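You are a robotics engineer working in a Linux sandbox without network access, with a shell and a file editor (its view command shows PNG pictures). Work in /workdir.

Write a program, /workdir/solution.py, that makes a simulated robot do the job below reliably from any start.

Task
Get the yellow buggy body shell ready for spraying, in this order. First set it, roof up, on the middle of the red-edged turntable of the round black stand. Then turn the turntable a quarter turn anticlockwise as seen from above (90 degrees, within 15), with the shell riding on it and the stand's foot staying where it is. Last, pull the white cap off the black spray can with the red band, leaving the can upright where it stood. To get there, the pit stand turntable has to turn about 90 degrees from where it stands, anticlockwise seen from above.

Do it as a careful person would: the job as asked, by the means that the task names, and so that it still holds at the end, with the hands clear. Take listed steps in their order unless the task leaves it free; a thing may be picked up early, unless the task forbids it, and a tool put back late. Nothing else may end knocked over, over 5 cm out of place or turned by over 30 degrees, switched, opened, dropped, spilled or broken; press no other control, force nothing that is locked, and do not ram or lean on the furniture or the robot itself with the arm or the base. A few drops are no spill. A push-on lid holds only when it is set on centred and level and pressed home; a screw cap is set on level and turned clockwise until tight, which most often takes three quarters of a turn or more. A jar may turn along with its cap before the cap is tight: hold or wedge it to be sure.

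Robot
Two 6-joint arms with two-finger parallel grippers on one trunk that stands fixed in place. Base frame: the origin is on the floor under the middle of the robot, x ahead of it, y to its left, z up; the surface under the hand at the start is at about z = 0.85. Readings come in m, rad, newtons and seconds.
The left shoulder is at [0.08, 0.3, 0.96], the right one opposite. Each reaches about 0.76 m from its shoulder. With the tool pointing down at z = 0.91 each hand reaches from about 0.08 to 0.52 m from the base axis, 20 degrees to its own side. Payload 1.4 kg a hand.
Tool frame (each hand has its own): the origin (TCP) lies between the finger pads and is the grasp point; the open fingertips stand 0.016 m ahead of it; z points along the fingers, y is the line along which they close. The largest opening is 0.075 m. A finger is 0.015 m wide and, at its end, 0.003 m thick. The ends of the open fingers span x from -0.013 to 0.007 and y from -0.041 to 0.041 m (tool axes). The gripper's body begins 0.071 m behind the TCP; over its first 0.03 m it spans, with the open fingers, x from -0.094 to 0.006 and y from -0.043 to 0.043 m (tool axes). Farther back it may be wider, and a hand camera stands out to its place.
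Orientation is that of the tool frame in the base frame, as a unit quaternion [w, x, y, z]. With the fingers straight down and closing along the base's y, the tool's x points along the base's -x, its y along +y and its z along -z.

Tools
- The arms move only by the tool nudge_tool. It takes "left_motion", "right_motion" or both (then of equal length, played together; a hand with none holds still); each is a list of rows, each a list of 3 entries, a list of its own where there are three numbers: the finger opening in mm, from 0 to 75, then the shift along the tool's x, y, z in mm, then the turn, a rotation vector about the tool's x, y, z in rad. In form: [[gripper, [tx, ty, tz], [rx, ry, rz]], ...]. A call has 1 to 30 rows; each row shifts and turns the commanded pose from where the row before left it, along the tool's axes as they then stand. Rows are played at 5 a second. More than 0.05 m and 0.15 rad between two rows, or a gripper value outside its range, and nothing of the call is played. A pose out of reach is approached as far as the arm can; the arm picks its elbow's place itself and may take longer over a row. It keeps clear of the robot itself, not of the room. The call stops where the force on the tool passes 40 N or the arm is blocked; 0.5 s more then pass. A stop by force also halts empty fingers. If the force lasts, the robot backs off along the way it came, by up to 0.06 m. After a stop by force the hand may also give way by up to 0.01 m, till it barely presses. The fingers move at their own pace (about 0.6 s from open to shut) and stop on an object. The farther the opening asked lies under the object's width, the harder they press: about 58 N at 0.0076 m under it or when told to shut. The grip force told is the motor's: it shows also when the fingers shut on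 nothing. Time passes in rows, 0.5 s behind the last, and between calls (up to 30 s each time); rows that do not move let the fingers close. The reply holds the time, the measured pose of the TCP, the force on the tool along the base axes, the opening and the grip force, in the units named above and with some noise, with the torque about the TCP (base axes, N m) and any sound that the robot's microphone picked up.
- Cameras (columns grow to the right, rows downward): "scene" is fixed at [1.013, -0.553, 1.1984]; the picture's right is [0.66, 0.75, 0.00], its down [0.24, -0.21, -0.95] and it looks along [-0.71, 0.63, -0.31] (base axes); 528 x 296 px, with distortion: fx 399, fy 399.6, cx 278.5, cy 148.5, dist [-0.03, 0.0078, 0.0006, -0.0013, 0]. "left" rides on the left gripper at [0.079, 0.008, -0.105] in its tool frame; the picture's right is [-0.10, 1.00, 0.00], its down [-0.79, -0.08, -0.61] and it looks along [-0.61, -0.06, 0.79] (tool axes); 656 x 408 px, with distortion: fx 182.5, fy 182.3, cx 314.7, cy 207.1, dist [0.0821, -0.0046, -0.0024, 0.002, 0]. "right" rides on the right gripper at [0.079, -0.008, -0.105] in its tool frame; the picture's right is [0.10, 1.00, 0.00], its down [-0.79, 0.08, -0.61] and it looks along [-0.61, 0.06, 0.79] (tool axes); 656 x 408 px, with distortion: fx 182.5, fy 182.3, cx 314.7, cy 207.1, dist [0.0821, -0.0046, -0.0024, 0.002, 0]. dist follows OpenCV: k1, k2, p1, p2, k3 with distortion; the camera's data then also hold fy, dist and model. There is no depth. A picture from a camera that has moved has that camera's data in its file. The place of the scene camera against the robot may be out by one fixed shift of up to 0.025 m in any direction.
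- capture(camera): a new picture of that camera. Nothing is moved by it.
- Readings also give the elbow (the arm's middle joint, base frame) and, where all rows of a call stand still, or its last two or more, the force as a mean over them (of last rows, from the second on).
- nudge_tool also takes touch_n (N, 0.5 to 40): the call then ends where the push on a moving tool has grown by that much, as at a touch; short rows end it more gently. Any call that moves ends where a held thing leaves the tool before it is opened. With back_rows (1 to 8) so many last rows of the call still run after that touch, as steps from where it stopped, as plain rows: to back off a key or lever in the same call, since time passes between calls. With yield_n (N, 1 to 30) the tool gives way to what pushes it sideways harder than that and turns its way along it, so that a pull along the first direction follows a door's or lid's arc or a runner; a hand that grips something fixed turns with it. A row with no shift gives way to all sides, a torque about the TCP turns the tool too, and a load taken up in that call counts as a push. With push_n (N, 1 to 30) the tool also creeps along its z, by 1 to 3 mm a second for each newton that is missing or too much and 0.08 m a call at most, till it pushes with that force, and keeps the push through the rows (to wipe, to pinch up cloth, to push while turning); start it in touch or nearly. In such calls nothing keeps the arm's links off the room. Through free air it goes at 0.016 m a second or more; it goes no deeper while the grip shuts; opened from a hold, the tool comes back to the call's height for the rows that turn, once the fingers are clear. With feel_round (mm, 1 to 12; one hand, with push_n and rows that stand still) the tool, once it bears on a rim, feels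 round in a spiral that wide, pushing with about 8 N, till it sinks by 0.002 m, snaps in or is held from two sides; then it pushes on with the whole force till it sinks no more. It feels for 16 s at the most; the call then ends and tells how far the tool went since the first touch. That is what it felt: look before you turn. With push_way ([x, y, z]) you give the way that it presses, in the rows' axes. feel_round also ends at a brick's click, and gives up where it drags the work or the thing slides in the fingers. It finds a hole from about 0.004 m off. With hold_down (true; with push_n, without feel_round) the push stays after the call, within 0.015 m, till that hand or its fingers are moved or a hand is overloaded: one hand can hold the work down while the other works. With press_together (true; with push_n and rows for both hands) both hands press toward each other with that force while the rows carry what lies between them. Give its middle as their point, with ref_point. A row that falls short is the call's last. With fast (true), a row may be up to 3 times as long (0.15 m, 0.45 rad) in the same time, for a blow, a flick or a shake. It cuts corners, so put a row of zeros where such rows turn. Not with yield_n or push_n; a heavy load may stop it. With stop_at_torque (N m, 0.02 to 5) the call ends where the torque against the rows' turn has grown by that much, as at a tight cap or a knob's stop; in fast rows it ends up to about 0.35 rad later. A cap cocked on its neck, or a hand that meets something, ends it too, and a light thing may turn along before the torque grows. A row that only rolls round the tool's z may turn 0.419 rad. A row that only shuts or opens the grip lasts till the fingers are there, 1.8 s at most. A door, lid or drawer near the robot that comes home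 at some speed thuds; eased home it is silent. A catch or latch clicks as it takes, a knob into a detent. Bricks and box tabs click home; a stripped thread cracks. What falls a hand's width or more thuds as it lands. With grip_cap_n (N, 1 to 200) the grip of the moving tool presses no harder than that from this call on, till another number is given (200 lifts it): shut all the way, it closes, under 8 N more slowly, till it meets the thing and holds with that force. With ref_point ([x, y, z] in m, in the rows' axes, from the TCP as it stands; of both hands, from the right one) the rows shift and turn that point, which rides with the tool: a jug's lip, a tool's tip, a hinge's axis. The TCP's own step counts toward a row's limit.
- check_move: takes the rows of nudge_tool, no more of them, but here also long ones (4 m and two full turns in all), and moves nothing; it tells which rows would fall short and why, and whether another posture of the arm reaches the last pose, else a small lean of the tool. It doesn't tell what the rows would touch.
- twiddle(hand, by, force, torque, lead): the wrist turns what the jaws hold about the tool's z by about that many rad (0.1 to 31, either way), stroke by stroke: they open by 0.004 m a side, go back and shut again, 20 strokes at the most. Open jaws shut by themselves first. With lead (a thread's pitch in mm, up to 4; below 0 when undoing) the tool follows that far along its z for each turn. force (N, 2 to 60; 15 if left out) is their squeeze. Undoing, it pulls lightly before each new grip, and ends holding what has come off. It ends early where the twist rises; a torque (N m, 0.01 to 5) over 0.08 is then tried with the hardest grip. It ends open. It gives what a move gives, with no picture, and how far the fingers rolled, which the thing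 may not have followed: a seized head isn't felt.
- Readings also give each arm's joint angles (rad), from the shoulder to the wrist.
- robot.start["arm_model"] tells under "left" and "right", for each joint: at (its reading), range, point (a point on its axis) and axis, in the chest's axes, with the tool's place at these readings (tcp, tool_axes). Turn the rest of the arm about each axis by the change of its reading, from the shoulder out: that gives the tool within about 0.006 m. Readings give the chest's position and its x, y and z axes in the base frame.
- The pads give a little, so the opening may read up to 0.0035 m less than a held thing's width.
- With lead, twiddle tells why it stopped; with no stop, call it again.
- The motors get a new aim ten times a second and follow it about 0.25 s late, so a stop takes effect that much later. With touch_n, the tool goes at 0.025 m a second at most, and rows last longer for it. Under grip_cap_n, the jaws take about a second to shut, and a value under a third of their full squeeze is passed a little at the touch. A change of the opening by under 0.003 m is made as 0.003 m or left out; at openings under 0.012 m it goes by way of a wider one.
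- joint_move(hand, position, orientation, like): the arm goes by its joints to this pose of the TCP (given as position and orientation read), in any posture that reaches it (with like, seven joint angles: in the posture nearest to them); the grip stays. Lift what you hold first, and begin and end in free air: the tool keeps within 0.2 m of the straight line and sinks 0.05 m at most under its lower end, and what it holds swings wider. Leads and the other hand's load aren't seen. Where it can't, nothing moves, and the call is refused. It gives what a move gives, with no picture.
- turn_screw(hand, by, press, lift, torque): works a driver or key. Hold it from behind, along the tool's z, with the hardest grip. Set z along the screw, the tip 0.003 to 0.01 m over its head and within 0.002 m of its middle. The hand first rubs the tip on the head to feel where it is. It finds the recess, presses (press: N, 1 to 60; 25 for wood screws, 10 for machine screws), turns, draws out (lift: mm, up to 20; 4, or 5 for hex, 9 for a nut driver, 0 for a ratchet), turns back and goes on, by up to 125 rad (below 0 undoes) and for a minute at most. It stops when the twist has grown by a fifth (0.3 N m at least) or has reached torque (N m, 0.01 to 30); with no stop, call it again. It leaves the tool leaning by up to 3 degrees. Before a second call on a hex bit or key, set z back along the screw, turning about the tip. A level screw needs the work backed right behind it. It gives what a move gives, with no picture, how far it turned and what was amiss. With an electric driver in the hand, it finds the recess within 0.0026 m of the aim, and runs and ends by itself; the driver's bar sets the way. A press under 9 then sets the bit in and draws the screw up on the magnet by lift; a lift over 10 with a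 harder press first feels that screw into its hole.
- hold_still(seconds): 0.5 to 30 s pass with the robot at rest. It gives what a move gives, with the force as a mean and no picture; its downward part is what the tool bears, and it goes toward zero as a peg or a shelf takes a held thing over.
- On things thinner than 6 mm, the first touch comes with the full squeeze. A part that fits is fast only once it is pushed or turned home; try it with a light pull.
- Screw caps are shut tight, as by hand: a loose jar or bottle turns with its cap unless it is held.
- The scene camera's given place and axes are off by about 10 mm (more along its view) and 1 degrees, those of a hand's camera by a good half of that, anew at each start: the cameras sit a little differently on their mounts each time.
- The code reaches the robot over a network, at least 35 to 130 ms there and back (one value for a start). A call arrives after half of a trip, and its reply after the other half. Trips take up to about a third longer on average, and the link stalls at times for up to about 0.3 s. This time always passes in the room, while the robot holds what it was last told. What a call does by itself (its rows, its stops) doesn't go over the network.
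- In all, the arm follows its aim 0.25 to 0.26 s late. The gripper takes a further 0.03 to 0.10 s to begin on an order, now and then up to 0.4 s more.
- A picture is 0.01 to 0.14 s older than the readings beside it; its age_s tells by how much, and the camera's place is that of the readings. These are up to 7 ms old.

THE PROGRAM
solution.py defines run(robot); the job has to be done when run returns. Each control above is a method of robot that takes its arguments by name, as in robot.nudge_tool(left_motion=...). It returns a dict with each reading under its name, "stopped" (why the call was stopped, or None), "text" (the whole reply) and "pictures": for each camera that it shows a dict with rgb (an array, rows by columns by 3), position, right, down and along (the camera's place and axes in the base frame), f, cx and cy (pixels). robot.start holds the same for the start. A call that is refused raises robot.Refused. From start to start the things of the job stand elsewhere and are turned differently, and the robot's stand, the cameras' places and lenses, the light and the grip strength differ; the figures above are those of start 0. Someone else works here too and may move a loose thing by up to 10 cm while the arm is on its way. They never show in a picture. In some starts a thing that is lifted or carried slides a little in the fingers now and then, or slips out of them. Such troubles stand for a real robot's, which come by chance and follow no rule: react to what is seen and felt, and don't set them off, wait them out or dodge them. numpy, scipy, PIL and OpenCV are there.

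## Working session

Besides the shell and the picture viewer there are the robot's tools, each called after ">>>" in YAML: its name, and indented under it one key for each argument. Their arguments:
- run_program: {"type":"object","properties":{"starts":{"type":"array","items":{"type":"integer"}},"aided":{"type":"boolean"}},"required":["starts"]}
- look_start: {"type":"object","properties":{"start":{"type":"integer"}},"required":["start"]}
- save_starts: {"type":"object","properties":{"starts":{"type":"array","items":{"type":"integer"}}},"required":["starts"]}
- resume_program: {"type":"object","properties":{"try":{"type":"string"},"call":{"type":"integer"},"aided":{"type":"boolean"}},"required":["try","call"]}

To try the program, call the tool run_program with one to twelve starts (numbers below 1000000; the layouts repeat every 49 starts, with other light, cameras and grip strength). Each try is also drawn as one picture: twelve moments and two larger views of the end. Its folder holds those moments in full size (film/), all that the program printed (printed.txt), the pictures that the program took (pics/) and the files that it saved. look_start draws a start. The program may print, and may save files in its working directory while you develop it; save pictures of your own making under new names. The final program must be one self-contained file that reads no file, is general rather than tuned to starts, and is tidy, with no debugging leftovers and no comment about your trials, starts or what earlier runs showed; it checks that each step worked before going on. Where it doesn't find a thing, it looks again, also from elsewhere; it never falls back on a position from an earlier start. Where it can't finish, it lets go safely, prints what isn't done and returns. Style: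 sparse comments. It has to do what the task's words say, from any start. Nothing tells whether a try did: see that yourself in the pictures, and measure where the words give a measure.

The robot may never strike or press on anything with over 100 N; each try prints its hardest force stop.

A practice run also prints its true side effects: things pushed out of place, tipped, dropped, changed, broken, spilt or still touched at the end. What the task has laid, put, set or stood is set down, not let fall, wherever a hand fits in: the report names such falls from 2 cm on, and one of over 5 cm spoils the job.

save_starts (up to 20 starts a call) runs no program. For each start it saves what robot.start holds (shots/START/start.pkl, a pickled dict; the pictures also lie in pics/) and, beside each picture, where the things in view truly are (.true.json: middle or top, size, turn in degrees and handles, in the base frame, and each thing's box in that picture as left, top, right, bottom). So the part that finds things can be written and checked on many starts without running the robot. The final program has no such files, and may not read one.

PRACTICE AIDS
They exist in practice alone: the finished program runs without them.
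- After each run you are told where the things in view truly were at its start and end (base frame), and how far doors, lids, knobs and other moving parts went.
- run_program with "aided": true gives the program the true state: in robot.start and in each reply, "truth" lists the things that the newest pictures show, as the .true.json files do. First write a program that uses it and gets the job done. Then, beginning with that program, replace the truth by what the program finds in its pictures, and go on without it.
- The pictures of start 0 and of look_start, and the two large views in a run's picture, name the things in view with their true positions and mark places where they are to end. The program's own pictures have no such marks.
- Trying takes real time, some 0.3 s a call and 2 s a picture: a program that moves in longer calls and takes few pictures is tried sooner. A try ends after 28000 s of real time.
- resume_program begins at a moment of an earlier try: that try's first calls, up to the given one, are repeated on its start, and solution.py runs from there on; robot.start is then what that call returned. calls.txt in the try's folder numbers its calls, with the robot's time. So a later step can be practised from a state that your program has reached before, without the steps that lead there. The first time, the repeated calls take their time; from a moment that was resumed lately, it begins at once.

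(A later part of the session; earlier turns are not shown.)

View /workdir/v/a.png

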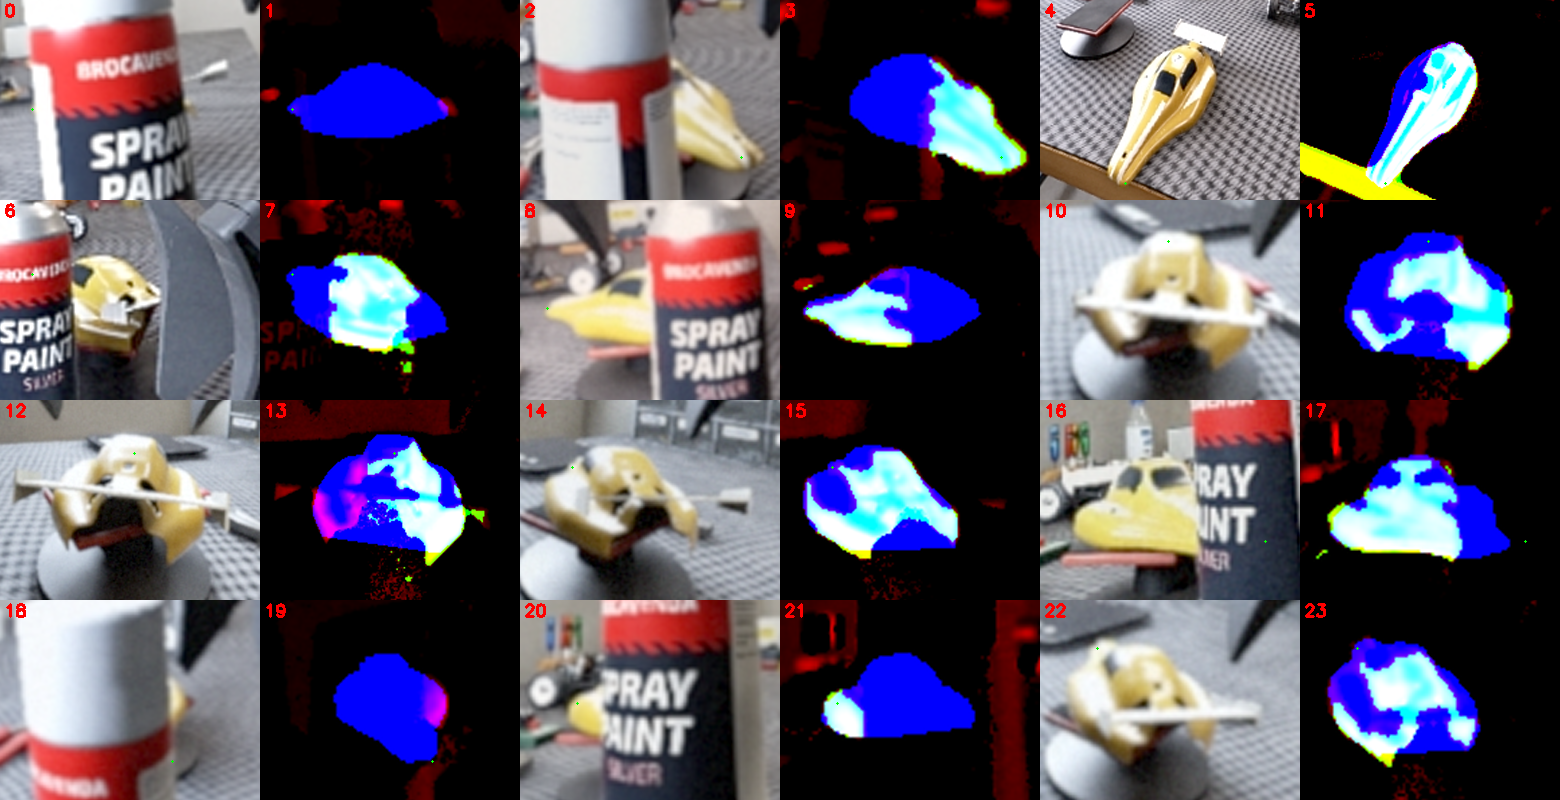

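```bash
cd /workdir && cat mk.sh && wc -l dev/{kin,cam,weave,edges,hand,body,things,arm,bench,plan,dbg,job}.py && cat dev/job.py
```

```text
#!/bin/bash
cd /workdir
{ printf 'import re\nfrom copy import copy\nfrom functools import cached_property, partial\nfrom itertools import product\nimport cv2\nfrom scipy.spatial.distance import cdist\nfrom scipy.ndimage import binary_fill_holes, gaussian_filter1d\nfrom scipy.spatial import cKDTree\n'; for f in kin cam weave edges hand body things arm bench plan dbg "$@"; do cat dev/$f.py; printf '\n\n'; done; } > solution.py
python3 -m py_compile solution.py
   129 dev/kin.py
    56 dev/cam.py
    68 dev/weave.py
    40 dev/edges.py
    60 dev/hand.py
    34 dev/body.py
   423 dev/things.py
   187 dev/arm.py
    97 dev/bench.py
   320 dev/plan.py
    60 dev/dbg.py
   614 dev/job.py
  2088 total
COAST, CABIN_WIDTH = np.radians(4), 0.044
SHELL_GRIP, DRAG_GRIP, CAN_GRIP, CAP_GRIP, CAN_WEIGHT = 14, 9, 40, 25, 3.0
LOOKOUTS = [(0.3, 0.25), (0.42, 0.0), (0.42, 0.55), (0.3, -0.3), (0.47, 0.85)]


class Job:
    def __init__(self, robot):
        latest = dict(robot.start)
        self.robot, self.bench = robot, Bench()
        self.left, self.right = Arm(robot, "left", latest), Arm(robot, "right", latest)
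        self.left.other, self.right.other = self.right, self.left
        self.things = self.bench.things
        self.agreeing = [self.right]
        self.loads = {}
        self.start_yaw = self.can_home = None
        self.cap_off = False

    # Moving and looking

    def check(self, stopped):
        if stopped:
            raise Failed(f"a move was stopped: {stopped}")

    def travel(self, arm, goal):
        load = self.loads.get(arm.side)
        for _ in range(3):
            self.check(arm.go(*route(self.bench, arm, goal, load and load[:2]), step=0.03, turn=0.12))
            if apart(arm.command, arm.reading())[0] > 0.025:
                arm.command = arm.reading()
            if apart(arm.pose(), goal)[0] < 0.03:
                return
        raise Failed(f"the {arm.side} hand does not get to its place")

    def arrive(self, arm, T, **options):
        if arm.settle(T, **options) > 0.01:
            raise Failed(f"the {arm.side} hand does not get to its place")

    def lookout(self, arm, reach, inward):
        """A pose above everything on the bench, from which the hand's camera looks over it."""
        heading = inward * -np.sign(arm.kin.base[1])
        return aim(arm.kin.base * [1, 1, 0] + reach * rotz(heading)[:, 0] + UP * (TABLE + 0.26), 0.65, heading)

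    def park(self, arm):
        self.travel(arm, self.lookout(arm, 0.27, -0.2))

    def look(self, arm, calibrate=False):
        sight = arm.look(calibrate)
        self.bench.note(sight, keep=arm in self.agreeing)
        say('look', arm.side, 'lev', sight.levelled, f'area {arm.dbg[0]:.3f}', arm.dbg[1], 'miss', (arm.dbg_miss * [1000, 57.3, 57.3, 57.3]).round(1), 'dq', np.degrees(np.delete(arm.offsets, 2)).round(1), (arm.shift * 1000).round(1))
        return sight

    def on_stand(self):
        return "shell" in self.things and self.things["shell"][2, 3] > TABLE + PAD_Z / 2

    def spot(self, sight, name):
        """Finds a thing in a picture and notes its pose."""
        if name == "shell":
            T = self.spot_shell(sight)
        else:
            T = find_can(sight, not self.cap_off) if name == "can" else find_stand(sight)
        dbg_spot(self, name, T)
        if T is not None:
            self.things[name] = lying([*T[:2, 3], yaw(T)], T[2, 3] if name == "shell" else TABLE)
            self.bench.eyes[name] = sight.pose[:3, 3]
        return T is not None

    def spot_shell(self, sight):
        levels = [TABLE + PAD_Z, TABLE][::1 if self.on_stand() else -1]
        for z in levels:
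            S = find_shell(sight, z)
            if S is not None and (z == TABLE or "stand" in self.things and across(S, self.things["stand"]) < 0.07):
                return lying([*S[:2, 3], yaw(S)], z)
        return None

    def search(self, name):
        """Looks over the bench from one high place after another until the thing is seen."""
        for place, arm in product(LOOKOUTS, [self.right, self.left][::-1 if name == "can" else 1]):
            self.travel(arm, self.lookout(arm, *place))
            found = self.spot(self.look(arm, calibrate=True), name)
            if place != LOOKOUTS[0]:
                self.park(arm)
            if found:
                return
        raise Failed(f"the {name} was not found")

    def locate(self, arm, name, heading=None, tilt=0.7, beside=(), busy=(), **coming):
        """Measures a thing from near by, with those beside it in view; gives the picture that did it."""
        tried = []
        for _ in range(8):
            if name not in self.things or len(tried) == 3:
                self.search(name)
                tried = []
            before = self.things[name]
            views = vantages(self.bench.changed(**coming), arm, (name, *beside), heading, tilt, busy)
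            views = views or vantages(self.bench, arm, [name], heading, tilt, busy)
            views = [V for V in views if all(apart(V, U)[0] > 0.07 for U in tried)]
            if not views:
                break
            self.travel(arm, views[0])
            sight = self.look(arm, calibrate=True)
            if not self.spot(sight, name) or not sight.levelled:
                tried.append(views[0])
            elif across(before, self.things[name]) < 0.04 and sight.shows(sight.project(outline(name, self.things[name])[:, :3])).mean() > 0.9:
                return sight
        raise Failed(f"the {name} could not be measured")

    def align_left(self, name, *args, **options):
        """Measures a thing with the left hand, and makes that hand's places agree with the right one's there."""
        arm, T = self.left, self.things[name]
        sight = self.locate(arm, name, *args, **options)
        shift = (T - self.things[name])[:3, 3]
        if np.linalg.norm(shift) > 0.04:
            raise Failed(f"the {name} is no longer where it was seen")
        arm.shift += shift
        sight.pose, self.things[name], self.agreeing = shifted(sight.pose, shift), T, [self.right, arm]
        self.bench.note(sight)

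    def look_round(self, arm, name, plan):
        """Gives the first plan that comes up while the hand looks at the mat round a thing from one side after another."""
        found, outward = plan(), arm.outward(self.things[name][:3, 3])
        for side in (0, -0.7, 0.7):
            if found is None:
                for V in vantages(self.bench, arm, [name], outward + side, 0.3)[:1]:
                    self.travel(arm, raised(V, 0.04) if arm.room(raised(V, 0.04)) > 0.05 else V)
                    self.look(arm)
                    found = plan()
        return found

    def survey(self):
        for arm in (self.left, self.right):
            # The can is not seen yet and may stand just behind the hand, so the hand swings outward before it draws back.
            side, shoulder, T = np.sign(arm.kin.base[1]), frame(p=arm.kin.base), raised(arm.pose(), 0.035)
            swing = side * max(0.3 - side * arm.outward(T[:3, 3]), 0)
            A, B = (shoulder @ frame(rotz(a)) @ inv(shoulder) @ T for a in (swing / 5, swing))
            self.check(arm.go(A, B, step=0.015))
            self.check(arm.go(*leg(arm, B, self.lookout(arm, 0.25, -side * arm.outward(B[:3, 3]))), step=0.03, turn=0.12))
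        for arm, names in ((self.left, ["can"]), (self.right, ["can", "stand", "shell"])):
            self.travel(arm, self.lookout(arm, *LOOKOUTS[0]))
            sight = self.look(arm, calibrate=True)
            for name in names:
                self.spot(sight, name)
        self.park(self.left)
        for name in names:
            if name not in self.things:
                self.search(name)

    # The shell

    def can_is_near(self):
        return across(self.things["can"], self.things["stand"]) < 0.21

    def measure_stand(self):
        near = self.can_is_near()
        sight = self.locate(self.right, "stand", beside=["can"] * int(near))
        if not self.spot(sight, "can") and near:
            self.locate(self.right, "can", tilt=0.9)
        self.start_yaw = yaw(self.things["stand"])

    def measure_load(self, arm):
        """Measures the shell and, if it lies on the turntable, the stand in what the shell leaves bare of it."""
        before = self.things["shell"] if self.on_stand() else None
        sight = self.locate(arm, "shell", beside=["stand"] * int(self.on_stand()))
        if not self.on_stand():
            return False
        S, P = self.things["shell"], self.things["stand"]
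        if before is not None:
            P = P @ frame(rotz(yaw(S) - yaw(before)))
        sight.cover(HULL + WING, S)
        F, counts = fit_stand(sight, P, spans=(8, 6, 4, 3))
        dbg_spot(self, 'stand', F)
        say('counts', counts.tolist(), 'dyaw', np.degrees(wrap(yaw(F) - yaw(P))).round(1))
        if counts[1, 0] >= 6:
            turned = counts[0, 0] >= 6 and abs(wrap(yaw(F) - yaw(P))) > 0.08
            P = lying([*F[:2, 3], yaw(F if turned else P)], TABLE)
        self.things["stand"] = P
        self.spot(sight, "can")
        say('OFFSET', (1000 * (inv(self.things["shell"]) @ self.things["stand"])[:2, 3]).round(1))
        dbg_offset(self)
        return True

    def off_middle(self):
        return across(self.things["shell"] @ frame(p=[-0.004, 0, 0]), self.things["stand"])

    def set_shell(self):
        bench, right, left = self.bench, self.right, self.left
        for _ in range(7):
            if not self.on_stand():
                self.measure_stand()
            if self.measure_load(right) and self.off_middle() < 0.009:
                return
            plan = plan_shell(bench, right, left)
            if plan is None:
                dbg_dump(self)
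                free = self.look_round(right, "shell", lambda: plan_shell(bench.changed(can=None), right, left))
                if free is None:
                    break
                plan = free if free[1] else plan_shell(bench, right, left)
                if plan is None:
                    H, D = free[0]
                    self.clear_can(D, QUARTER, right.balls(D @ H, OPEN))
                    continue
            carry, drag = plan
            say('plan', carry and (np.degrees([tilt_of(carry[0]), yaw(carry[1])]).round()), drag and 'drag')
            if carry:
                self.carry_shell(*carry)
            else:
                self.drag_shell(drag)
        raise Failed("the shell could not be set on the middle of the turntable")

    def pinch_shell(self, G, force):
        """Comes down on the cabin and shuts the hand; gives how far the shell lay from where it was thought to be."""
        arm, S = self.right, self.things["shell"]
        self.travel(arm, raised(G, HOVER))
        F, share = track_shell(self.look(arm), S)
        dbg_spot(self, 'shell', F)
        say('pregrasp share', round(share, 2), 'shift', (1000 * (inv(S) @ F)[:3, 3]).round(1), np.degrees(yaw(inv(S) @ F)).round(1))
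        if share < 0.4 or across(F, S) > 0.015 or abs(yaw(inv(S) @ F)) > 0.15:
            raise Failed("the shell is no longer where it was seen")
        self.things["shell"] = lying([*F[:2, 3], yaw(F)], S[2, 3])
        G = self.things["shell"] @ inv(S) @ G
        arm.settle(raised(G, HOVER * 0.8), within=0.002, tries=2)
        self.check(arm.push_on(raised(G, 0.006), step=0.008))
        for again in (True, False):
            arm.settle(G)
            width = arm.fingers(0, rest=6, grip_cap_n=force)
            st(arm, 'pinched')
            if width > CABIN_WIDTH - 0.003 or not again:
                break
            # The cabin narrows toward its roof, where the fingers slide off.
            G = raised(arm.pose(), -min(CABIN_WIDTH - width, 0.006))
            arm.fingers(60)
        if not 0.03 < width < 0.06:
            raise Failed("the fingers missed the cabin")

        # The fingers bring the cabin into line with them.
        H = inv(self.things["shell"]) @ arm.pose()
        askew = heading_of(H) - np.pi * round(heading_of(H) / np.pi)
        self.things["shell"] = self.things["shell"] @ lying([*H[:2, 3], askew], 0) @ frame(p=[-H[0, 3], 0, 0])
        self.loads["right"] = ("shell", inv(arm.pose()) @ self.things["shell"], None)

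    def release_shell(self):
        arm = self.right
        S = arm.pose() @ self.loads.pop("right")[1]
        self.things["shell"] = lying([*S[:2, 3], yaw(S)], TABLE + PAD_Z * (S[2, 3] > TABLE + PAD_Z / 2))
        arm.fingers(75)
        self.check(arm.push_on(arm.reaching(raised(arm.pose(), HOVER)), step=0.01))

    def drag_shell(self, path):
        arm = self.right
        self.pinch_shell(path[0], DRAG_GRIP)
        rise = min(arm.pose()[2, 3] - path[0][2, 3], 0)
        stopped = arm.push_on(*(raised(T, rise - 0.008) for T in path), step=0.008, turn=0.05)
        if not stopped:
            arm.settle(raised(path[-1], rise), within=0.003, tries=2)
        st(arm, 'dragged')
        self.release_shell()

    def carry_shell(self, H, D):
        arm, G = self.right, self.things["shell"] @ H
        name, other = ("shell", "stand") if self.on_stand() else ("stand", "shell")
        busy = [arm.balls(raised(T, up), OPEN) for T, up in product((G, D @ H), (0, 0.07))]
        self.align_left(name, heading_of(D @ H) - QUARTER, beside=[other], busy=busy, shell=raised(D, 0.015))
        self.pinch_shell(G, SHELL_GRIP)
        G, held = arm.pose(), self.loads["right"][1]
        self.loads["right"] = ("shell", held, G)
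        top = raised(G, TABLE + PAD_Z + 0.025 - self.things["shell"][2, 3])
        inward = -rotz(arm.outward(G[:3, 3]))[:, 0]
        top = next((T for T in (shifted(top, d * inward) for d in (0, 0.015, 0.03, 0.05)) if arm.room(T) > 0.02), raised(G, HOVER))
        self.check(arm.push_on(raised(G, 0.02), top, step=0.012))
        self.travel(arm, arm.reaching(raised(D @ inv(held), 0.025)))
        self.look(arm)
        G = self.line_up(D)
        arm.settle(arm.reaching(raised(G, 0.007)), within=0.001)
        say('above', (1000 * (arm.pose() - G)[:3, 3]).round(1))
        G = arm.reaching(raised(G, -0.002))
        self.check(arm.push_on(G, step=0.003))
        arm.settle(G, within=0.002, tries=1)
        say('down2', (1000 * (arm.pose() - G)[:3, 3]).round(1))
        self.release_shell()
        self.park(self.left)

    def line_up(self, D):
        """Brings the held shell over its place D while the left hand watches from the side; gives the pose that sets it down."""
        arm, P = self.right, self.things["stand"]
        _, held, home = self.loads["right"]
        for _ in range(3):
            arm.settle(arm.reaching(raised(D @ inv(held), 0.015)), tries=2)
            sight, S = self.look(self.left), arm.pose() @ held
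            sight.cover(hand_parts(arm.opening()), arm.pose())
            F, share = track_shell(sight, S, sigma=(0.01, 0.01, 0.003, 0.05, 0.05, 0.05))
            sight.cover(HULL + WING, F)
            Q, counts = fit_stand(sight, P)
            dbg_watch(self, S, F, Q, share, counts)
< truncated lines 312-315 >
...re it was seen")
            # Seen from the side, the place along the shell is surer than that across it.
            miss = (F - S - Q + P)[:3, 3] @ D[:3, :3]
            miss *= abs(miss) > [0.004, 0.012, np.inf]
            if not miss.any():
                break
            held = held @ frame(p=miss)
            self.loads["right"] = ("shell", held, home)
        return D @ inv(held)

    # The turntable

    def turn_left(self):
        return QUARTER - wrap(yaw(self.things["stand"]) - self.start_yaw)

    def turn_plate(self):
        bench, right, left = self.bench, self.right, self.left
        for _ in range(6):
            rest = self.turn_left()
            say('REST', np.degrees(rest).round(1))
            if np.radians(-11) < rest < np.radians(8):
                return
            angle = rest - np.sign(rest) * COAST
            plan = lambda arm: plan_push(bench, arm, self.things["stand"], self.things["shell"], angle)
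            free = bench.things_gap(sweep(self.things["shell"], self.things["stand"], angle), shell=None, stand=None) > 0.001
            (cost, path), (other_cost, _) = plan(right), plan(left)
            say('costs', cost, other_cost, free)
            if not free or min(cost, other_cost) == np.inf:
                dbg_dump(self)
                self.clear_can(self.things["shell"], angle)
            elif cost < other_cost + 12:
                self.push_plate(right, path)
            else:
                self.park(right)
                self.align_left("shell", beside=["stand"])
                self.push_plate(left, plan(left)[1])
                self.park(left)
            if not self.measure_load(right):
                raise Failed("the shell came off the turntable")
        if abs(self.turn_left()) > np.radians(12):
            raise Failed(f"the turntable is {np.degrees(self.turn_left()):.0f} degrees short of its quarter turn")

    def push_plate(self, arm, path):
        if path is None:
            raise Failed(f"the {arm.side} hand finds no way to turn the turntable")
        say('push', arm.side, np.degrees([tilt_of(path[0])] + [heading_of(T) for T in path]).round())
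        self.travel(arm, raised(path[0], HOVER + 0.01) if arm.room(raised(path[0], HOVER + 0.01)) > 0 else raised(path[0], HOVER))
        self.look(arm)
        arm.fingers(0, grip_cap_n=200)
        arm.settle(raised(path[0], 0.03), within=0.002, tries=2)
        self.check(arm.push_on(raised(path[0], 0.004), step=0.008))
        arm.settle(path[0], tries=2)
        for T in path[1:-1]:
            self.check(arm.push_on(T, step=0.004, turn=0.06))
            arm.settle(T, tries=1)
            dbg_push(self, arm, T)
        S, P = self.things["shell"], self.things["stand"]
        turn = frame(rotz(wrap(np.arctan2(*(path[-2] - P)[1::-1, 3]) - np.arctan2(*(path[1] - P)[1::-1, 3]))))
        self.things["shell"], self.things["stand"] = P @ turn @ inv(P) @ S, P @ turn
        self.check(arm.push_on(path[-1], step=0.005))
        arm.settle(path[-1], within=0.003, tries=1)
        self.check(arm.push_on(raised(path[-1], HOVER), step=0.01))
        self.travel(arm, raised(backed(path[-1], 0.07), 0.05))
        arm.fingers(75)

    # The can

    def face_can(self, arm, H):
        """Brings the open hand before the can, to where it sees it between its fingers; gives the hold's pose."""
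        C = self.things["can"]
        self.travel(arm, backed(C @ H, STANDOFF))
        for _ in range(3):
            arm.settle(backed(C @ H, STANDOFF), within=0.002, tries=2)
            F = track_can(self.look(arm), C, not self.cap_off)
            if F is None or across(F, self.things["can"]) > 0.025:
                raise Failed("the can is no longer where it was seen")
            before, C = C, frame(p=apply(F, UP * H[2, 3]) * [1, 1, 0] + UP * TABLE)
            dbg_spot(self, 'can', C)
            say('track', (1000 * (C - before)[:2, 3]).round(1), 'lean', np.degrees(F[:2, 2]).round(1))
            if across(C, before) < 0.004:
                break
        return C @ H

    def take(self, arm, G, force):
        arm.settle(backed(G, 0.05), within=0.002, tries=2)
        for distance in (0.03, 0.012, 0):
            self.check(arm.push_on(backed(G, distance), step=0.006))
        arm.settle(G, tries=2)
        width = arm.fingers(0, rest=4, grip_cap_n=force)
        st(arm, 'took')
        if not 0.058 < width < 0.071:
            raise Failed("the fingers missed the can")

    def take_can(self, H):
        arm = self.left
        G = self.face_can(arm, H)
        self.take(arm, G, CAN_GRIP)
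        arm.shift[:2] += (self.things["can"] @ H - G)[:2, 3]
        self.loads["left"] = ("can", inv(arm.pose()) @ self.things["can"], None)

    def move_can(self, M):
        """Lifts the held can a little and stands it at M."""
        arm, G = self.left, self.left.pose()
        goal = shifted(G, (M - self.things["can"])[:3, 3])
        self.check(arm.send([arm.kin.bearing(arm.as_read(raised(G, 0.012)), UP * CAN_WEIGHT)], step=0.006))
        arm.settle(raised(G, 0.012), within=0.003, tries=3)
        st(arm, 'can up')
        dbg_can(self)
        self.check(arm.push_on(raised(goal, 0.012), step=0.006))
        arm.settle(raised(goal, 0.008), within=0.002, tries=2)
        st(arm, 'can over')
        dbg_can(self)
        self.things["can"] = M
        self.check(arm.go(goal, step=0.004))
        arm.settle(raised(goal, -0.001), tries=2)
        st(arm, 'can down')
        dbg_can(self)

    def withdraw(self, arm):
        """Opens the hand and draws it straight back from the can."""
        self.loads.pop(arm.side, None)
        arm.fingers(75)
        G = arm.pose()
        for distance in (0.02, 0.045, STANDOFF):
            self.check(arm.push_on(backed(G, distance), step=0.008))
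        dbg_can(self)

    def locate_can_left(self):
        self.align_left("can", self.left.outward(self.things["can"][:3, 3]) - 0.9, 0.9)

    def shift_can(self, *wishes):
        """Stands the can at the nearest free place that meets a wish, the first one if it can be met."""
        bench, arm, C = self.bench, self.left, self.things["can"]
        self.park(self.right)
        self.locate_can_left()
        places = lambda: (M for meets in wishes for M in can_shifts(bench, C) if meets(M) and can_holds(bench, arm, C, M))
        M = self.look_round(arm, "can", lambda: next(places(), None))
        if M is None:
            dbg_dump(self)
            raise Failed("the can is in the way or out of reach, and there is no other place for it")
        say('SHIFT', (M - C)[:2, 3])
        self.carry_can(M)
        self.park(arm)
        self.locate(self.right, "can", tilt=0.9)

    def carry_can(self, M):
        arm, C = self.left, self.things["can"]
        holds = can_holds(self.bench, arm, C, M)
        if not holds:
            raise Failed("the left hand cannot take the can")
        self.take_can(min(holds, key=lambda t: abs(wrap(heading_of(t[1]) - arm.outward(C[:3, 3]) + 0.6)) - 20 * t[0])[1])
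        if self.can_home is None:
            self.can_home = C
        self.move_can(M)
        self.withdraw(arm)

    def clear_can(self, D, angle, *more):
        """Stands the can out of the way of the shell at D, as it turns by this angle, and of the hand that turns it."""
        bench = self.bench
        needed = turning_room(bench.changed(can=None), self.right, self.left, D, angle)
        gap = lambda M: bench.things_gap(np.vstack([needed, *more]), can=M, shell=None, stand=None)
        if needed is None or gap(self.things["can"]) > 0.015:
            raise Failed("the hands find no way to turn the turntable")
        self.locate(self.right, "can", tilt=0.9)
        self.shift_can(lambda M: gap(M) > 0.025, lambda M: gap(M) > 0.016)

    def pull_cap(self):
        bench, left, right = self.bench, self.left, self.right
        if self.cap_off:
            return
        self.locate(right, "can", right.outward(self.things["can"][:3, 3]) + 0.3, 0.9)
        plan = lambda C, *steepest: plan_uncap(bench, left, right, C, self.things["can"] if self.can_home is None else self.can_home, *steepest)
        if plan(self.things["can"]) is None:
            self.shift_can(lambda M: plan(M, 1.3), lambda M: plan(M, 1.4), plan)
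        holds = plan(self.things["can"])
        if holds is None:
            dbg_dump(self)
            raise Failed("the hands cannot both reach the can")
        self.locate_can_left()
        say('holds', np.degrees([heading_of(holds[0]), heading_of(holds[1]), tilt_of(holds[1])]).round())
        H = self.face_can(right, holds[1])
        self.take_can(holds[0])
        self.take(right, H, CAP_GRIP)
        H = right.pose()
        self.pop_cap()
        self.loads["right"] = ("cap", inv(H) @ frame(p=[*H[:2, 3], TABLE + CAP_Z[0]]), None)
        self.check(right.go(raised(H, 0.05), backed(raised(H, 0.05), STANDOFF), step=0.012))
        st(right, 'cap up')
        self.put_cap()
        self.park(right)
        if self.can_home is not None:
            self.move_can(self.can_home)
        self.withdraw(left)

    def pop_cap(self):
        """The left hand bears the can down while the right one pulls the cap and rocks it."""
        left, right = self.left, self.right
        L, R, rest = left.reading(), right.reading(), left.command
        axis = rotz(heading_of(R))[:, 0]
        stopped = None
        for rock in (0, 0.08, -0.08, 0.14, -0.14, 0.2, -0.2, 0.27, -0.27):
            # A command that leads the hand by much more than 0.05 m at a light load counts as a blocked arm.
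            if stopped or not rock:
                press = left.bearing(L, -13 * UP, 0.05 if stopped else 0.085)
                stopped = left.send([press], step=0.01, turn=0.04, rest=2)
                st(left, 'press')
            B = right.bearing(R, 5 * UP, 0.048)
            stopped = stopped or right.send([frame(rot(axis * rock) @ B[:3, :3], B[:3, 3])], step=0.01, turn=0.04, rest=2)
            st(right, f'pull {rock} {"pop" in right.latest["text"]}')
            self.cap_off = bool(right.reading()[2, 3] - R[2, 3] > 0.015 + left.reading()[2, 3] - L[2, 3] and right.opening() > 0.05)
            if self.cap_off or right.opening() < 0.05:
                break
        if not self.cap_off:
            right.send([R], step=0.01)
        left.send([rest], step=0.01)
        dbg_can(self)
        if not self.cap_off:
            raise Failed("the cap did not come off")

    def put_cap(self):
        """Sets the cap down rim first; where the hand has to lean less than it did, the cap swings level in a light grip."""
        arm = self.right
        H = inv(self.loads["right"][1])
        C, G = self.things["can"], self.left.pose()
        places = [C] if self.can_home is None else spaced(C, self.can_home, 0.03, 1) + [C]
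        busy = [self.left.balls(backed(shifted(G, (M - C)[:3, 3]), d), OPEN) for M in places for d in (0, STANDOFF)]
        T = plan_cap_place(self.bench, arm, H[2, 3], np.vstack(busy + [outline("can", M) for M in places]))
        ahead = rotz(heading_of(T))[:, 0]
        rim = T[:3, 3] + CAN_RADIUS * ahead - UP * H[2, 3]
        arc = [frame(T[:3, :3], rim + rot(a * np.cross(UP, ahead)) @ (T[:3, 3] - rim)) for a in np.linspace(tilt_of(H) - tilt_of(T), 0, 4)]
        self.travel(arm, raised(arc[0], 0.035))
        self.look(arm)
        dbg_can(self)
        arm.settle(raised(arc[0], 0.015), within=0.003, tries=2)
        self.check(arm.push_on(raised(arc[0], 0.002), step=0.005))
        arm.fingers(0, grip_cap_n=4)
        arm.push_on(*arc[1:], step=0.003)
        arm.settle(raised(T, -0.002), tries=2)
        st(arm, 'cap down')
        dbg_can(self)
        self.loads.pop("right")
        self.things["cap"] = raised(frame(p=T[:3, 3]), -H[2, 3])
        arm.fingers(75)
        self.check(arm.push_on(raised(arm.pose(), 0.06), step=0.01))
        dbg_can(self)

    def restore_can(self):
        """Sees that the can stands upright where it stood, and stands it there if it does not."""
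        for _ in range(3):
            self.locate(self.left, "can", self.left.outward(self.things["can"][:3, 3]) - 0.9, 0.9)
            if self.can_home is None or across(self.things["can"], self.can_home) < 0.015:
                return self.park(self.left)
            self.park(self.right)
            self.carry_can(self.can_home)
        raise Failed("the can is not back at its place")

    # The whole

    def review(self):
        if not self.measure_load(self.right) or self.off_middle() > 0.02 or abs(self.turn_left()) > np.radians(14):
            self.set_shell()
            self.turn_plate()

    def let_go(self):
        """Sets down what the hands hold and draws them back."""
        for arm in (self.right, self.left):
            name, held, home = self.loads.get(arm.side, (None,) * 3)
            holding = arm.opening() > 0.025
            if name == "cap" and holding:
                self.put_cap()
            elif name == "shell" and holding:
                if home is not None:
                    self.travel(arm, raised(home, 0.025))
                    arm.settle(raised(home, 0.007), tries=3)
                    arm.settle(home, tries=2)
                self.release_shell()
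            elif name == "can":
                C = arm.pose() @ held
                self.things["can"] = frame(p=[*C[:2, 3], TABLE])
                if holding:
                    arm.go(raised(arm.pose(), TABLE - C[2, 3]), step=0.004)
                self.withdraw(arm)
            elif "can" in self.things and across(arm.pose(), self.things["can"]) < 0.05:
                self.withdraw(arm)
            else:
                self.loads.pop(arm.side, None)
                arm.fingers(75)

    def attempt(self, step, tries=4):
        for left in reversed(range(tries)):
            try:
                return step()
            except Failed as trouble:
                say('TROUBLE', trouble)
                print('TROUBLE', trouble)
                dbg_dump(self)
                self.let_go()
                if not left:
                    raise


def run(robot):
    job = Job(robot)
    steps = [("the bench is not surveyed", job.survey), ("the shell is not set on the turntable", job.set_shell),
             ("the turntable is not turned", job.turn_plate), ("the cap is not off the can", job.pull_cap),
             ("the can is not seen upright at its place", job.restore_can), ("the shell is not seen in place at the end", job.review)]
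    try:
        while steps:
            say('=====', steps[0][0], job.right.latest['time_s'])
            job.attempt(steps[0][1])
            steps.pop(0)
    except (Failed, robot.Refused) as trouble:
        print(f"Not finished ({trouble}): " + "; ".join(text for text, _ in steps))
    for arm in (job.left, job.right):
        try:
            job.park(arm)
        except (Failed, robot.Refused) as trouble:
            print(f"The {arm.side} hand is not drawn back: {trouble}")
```

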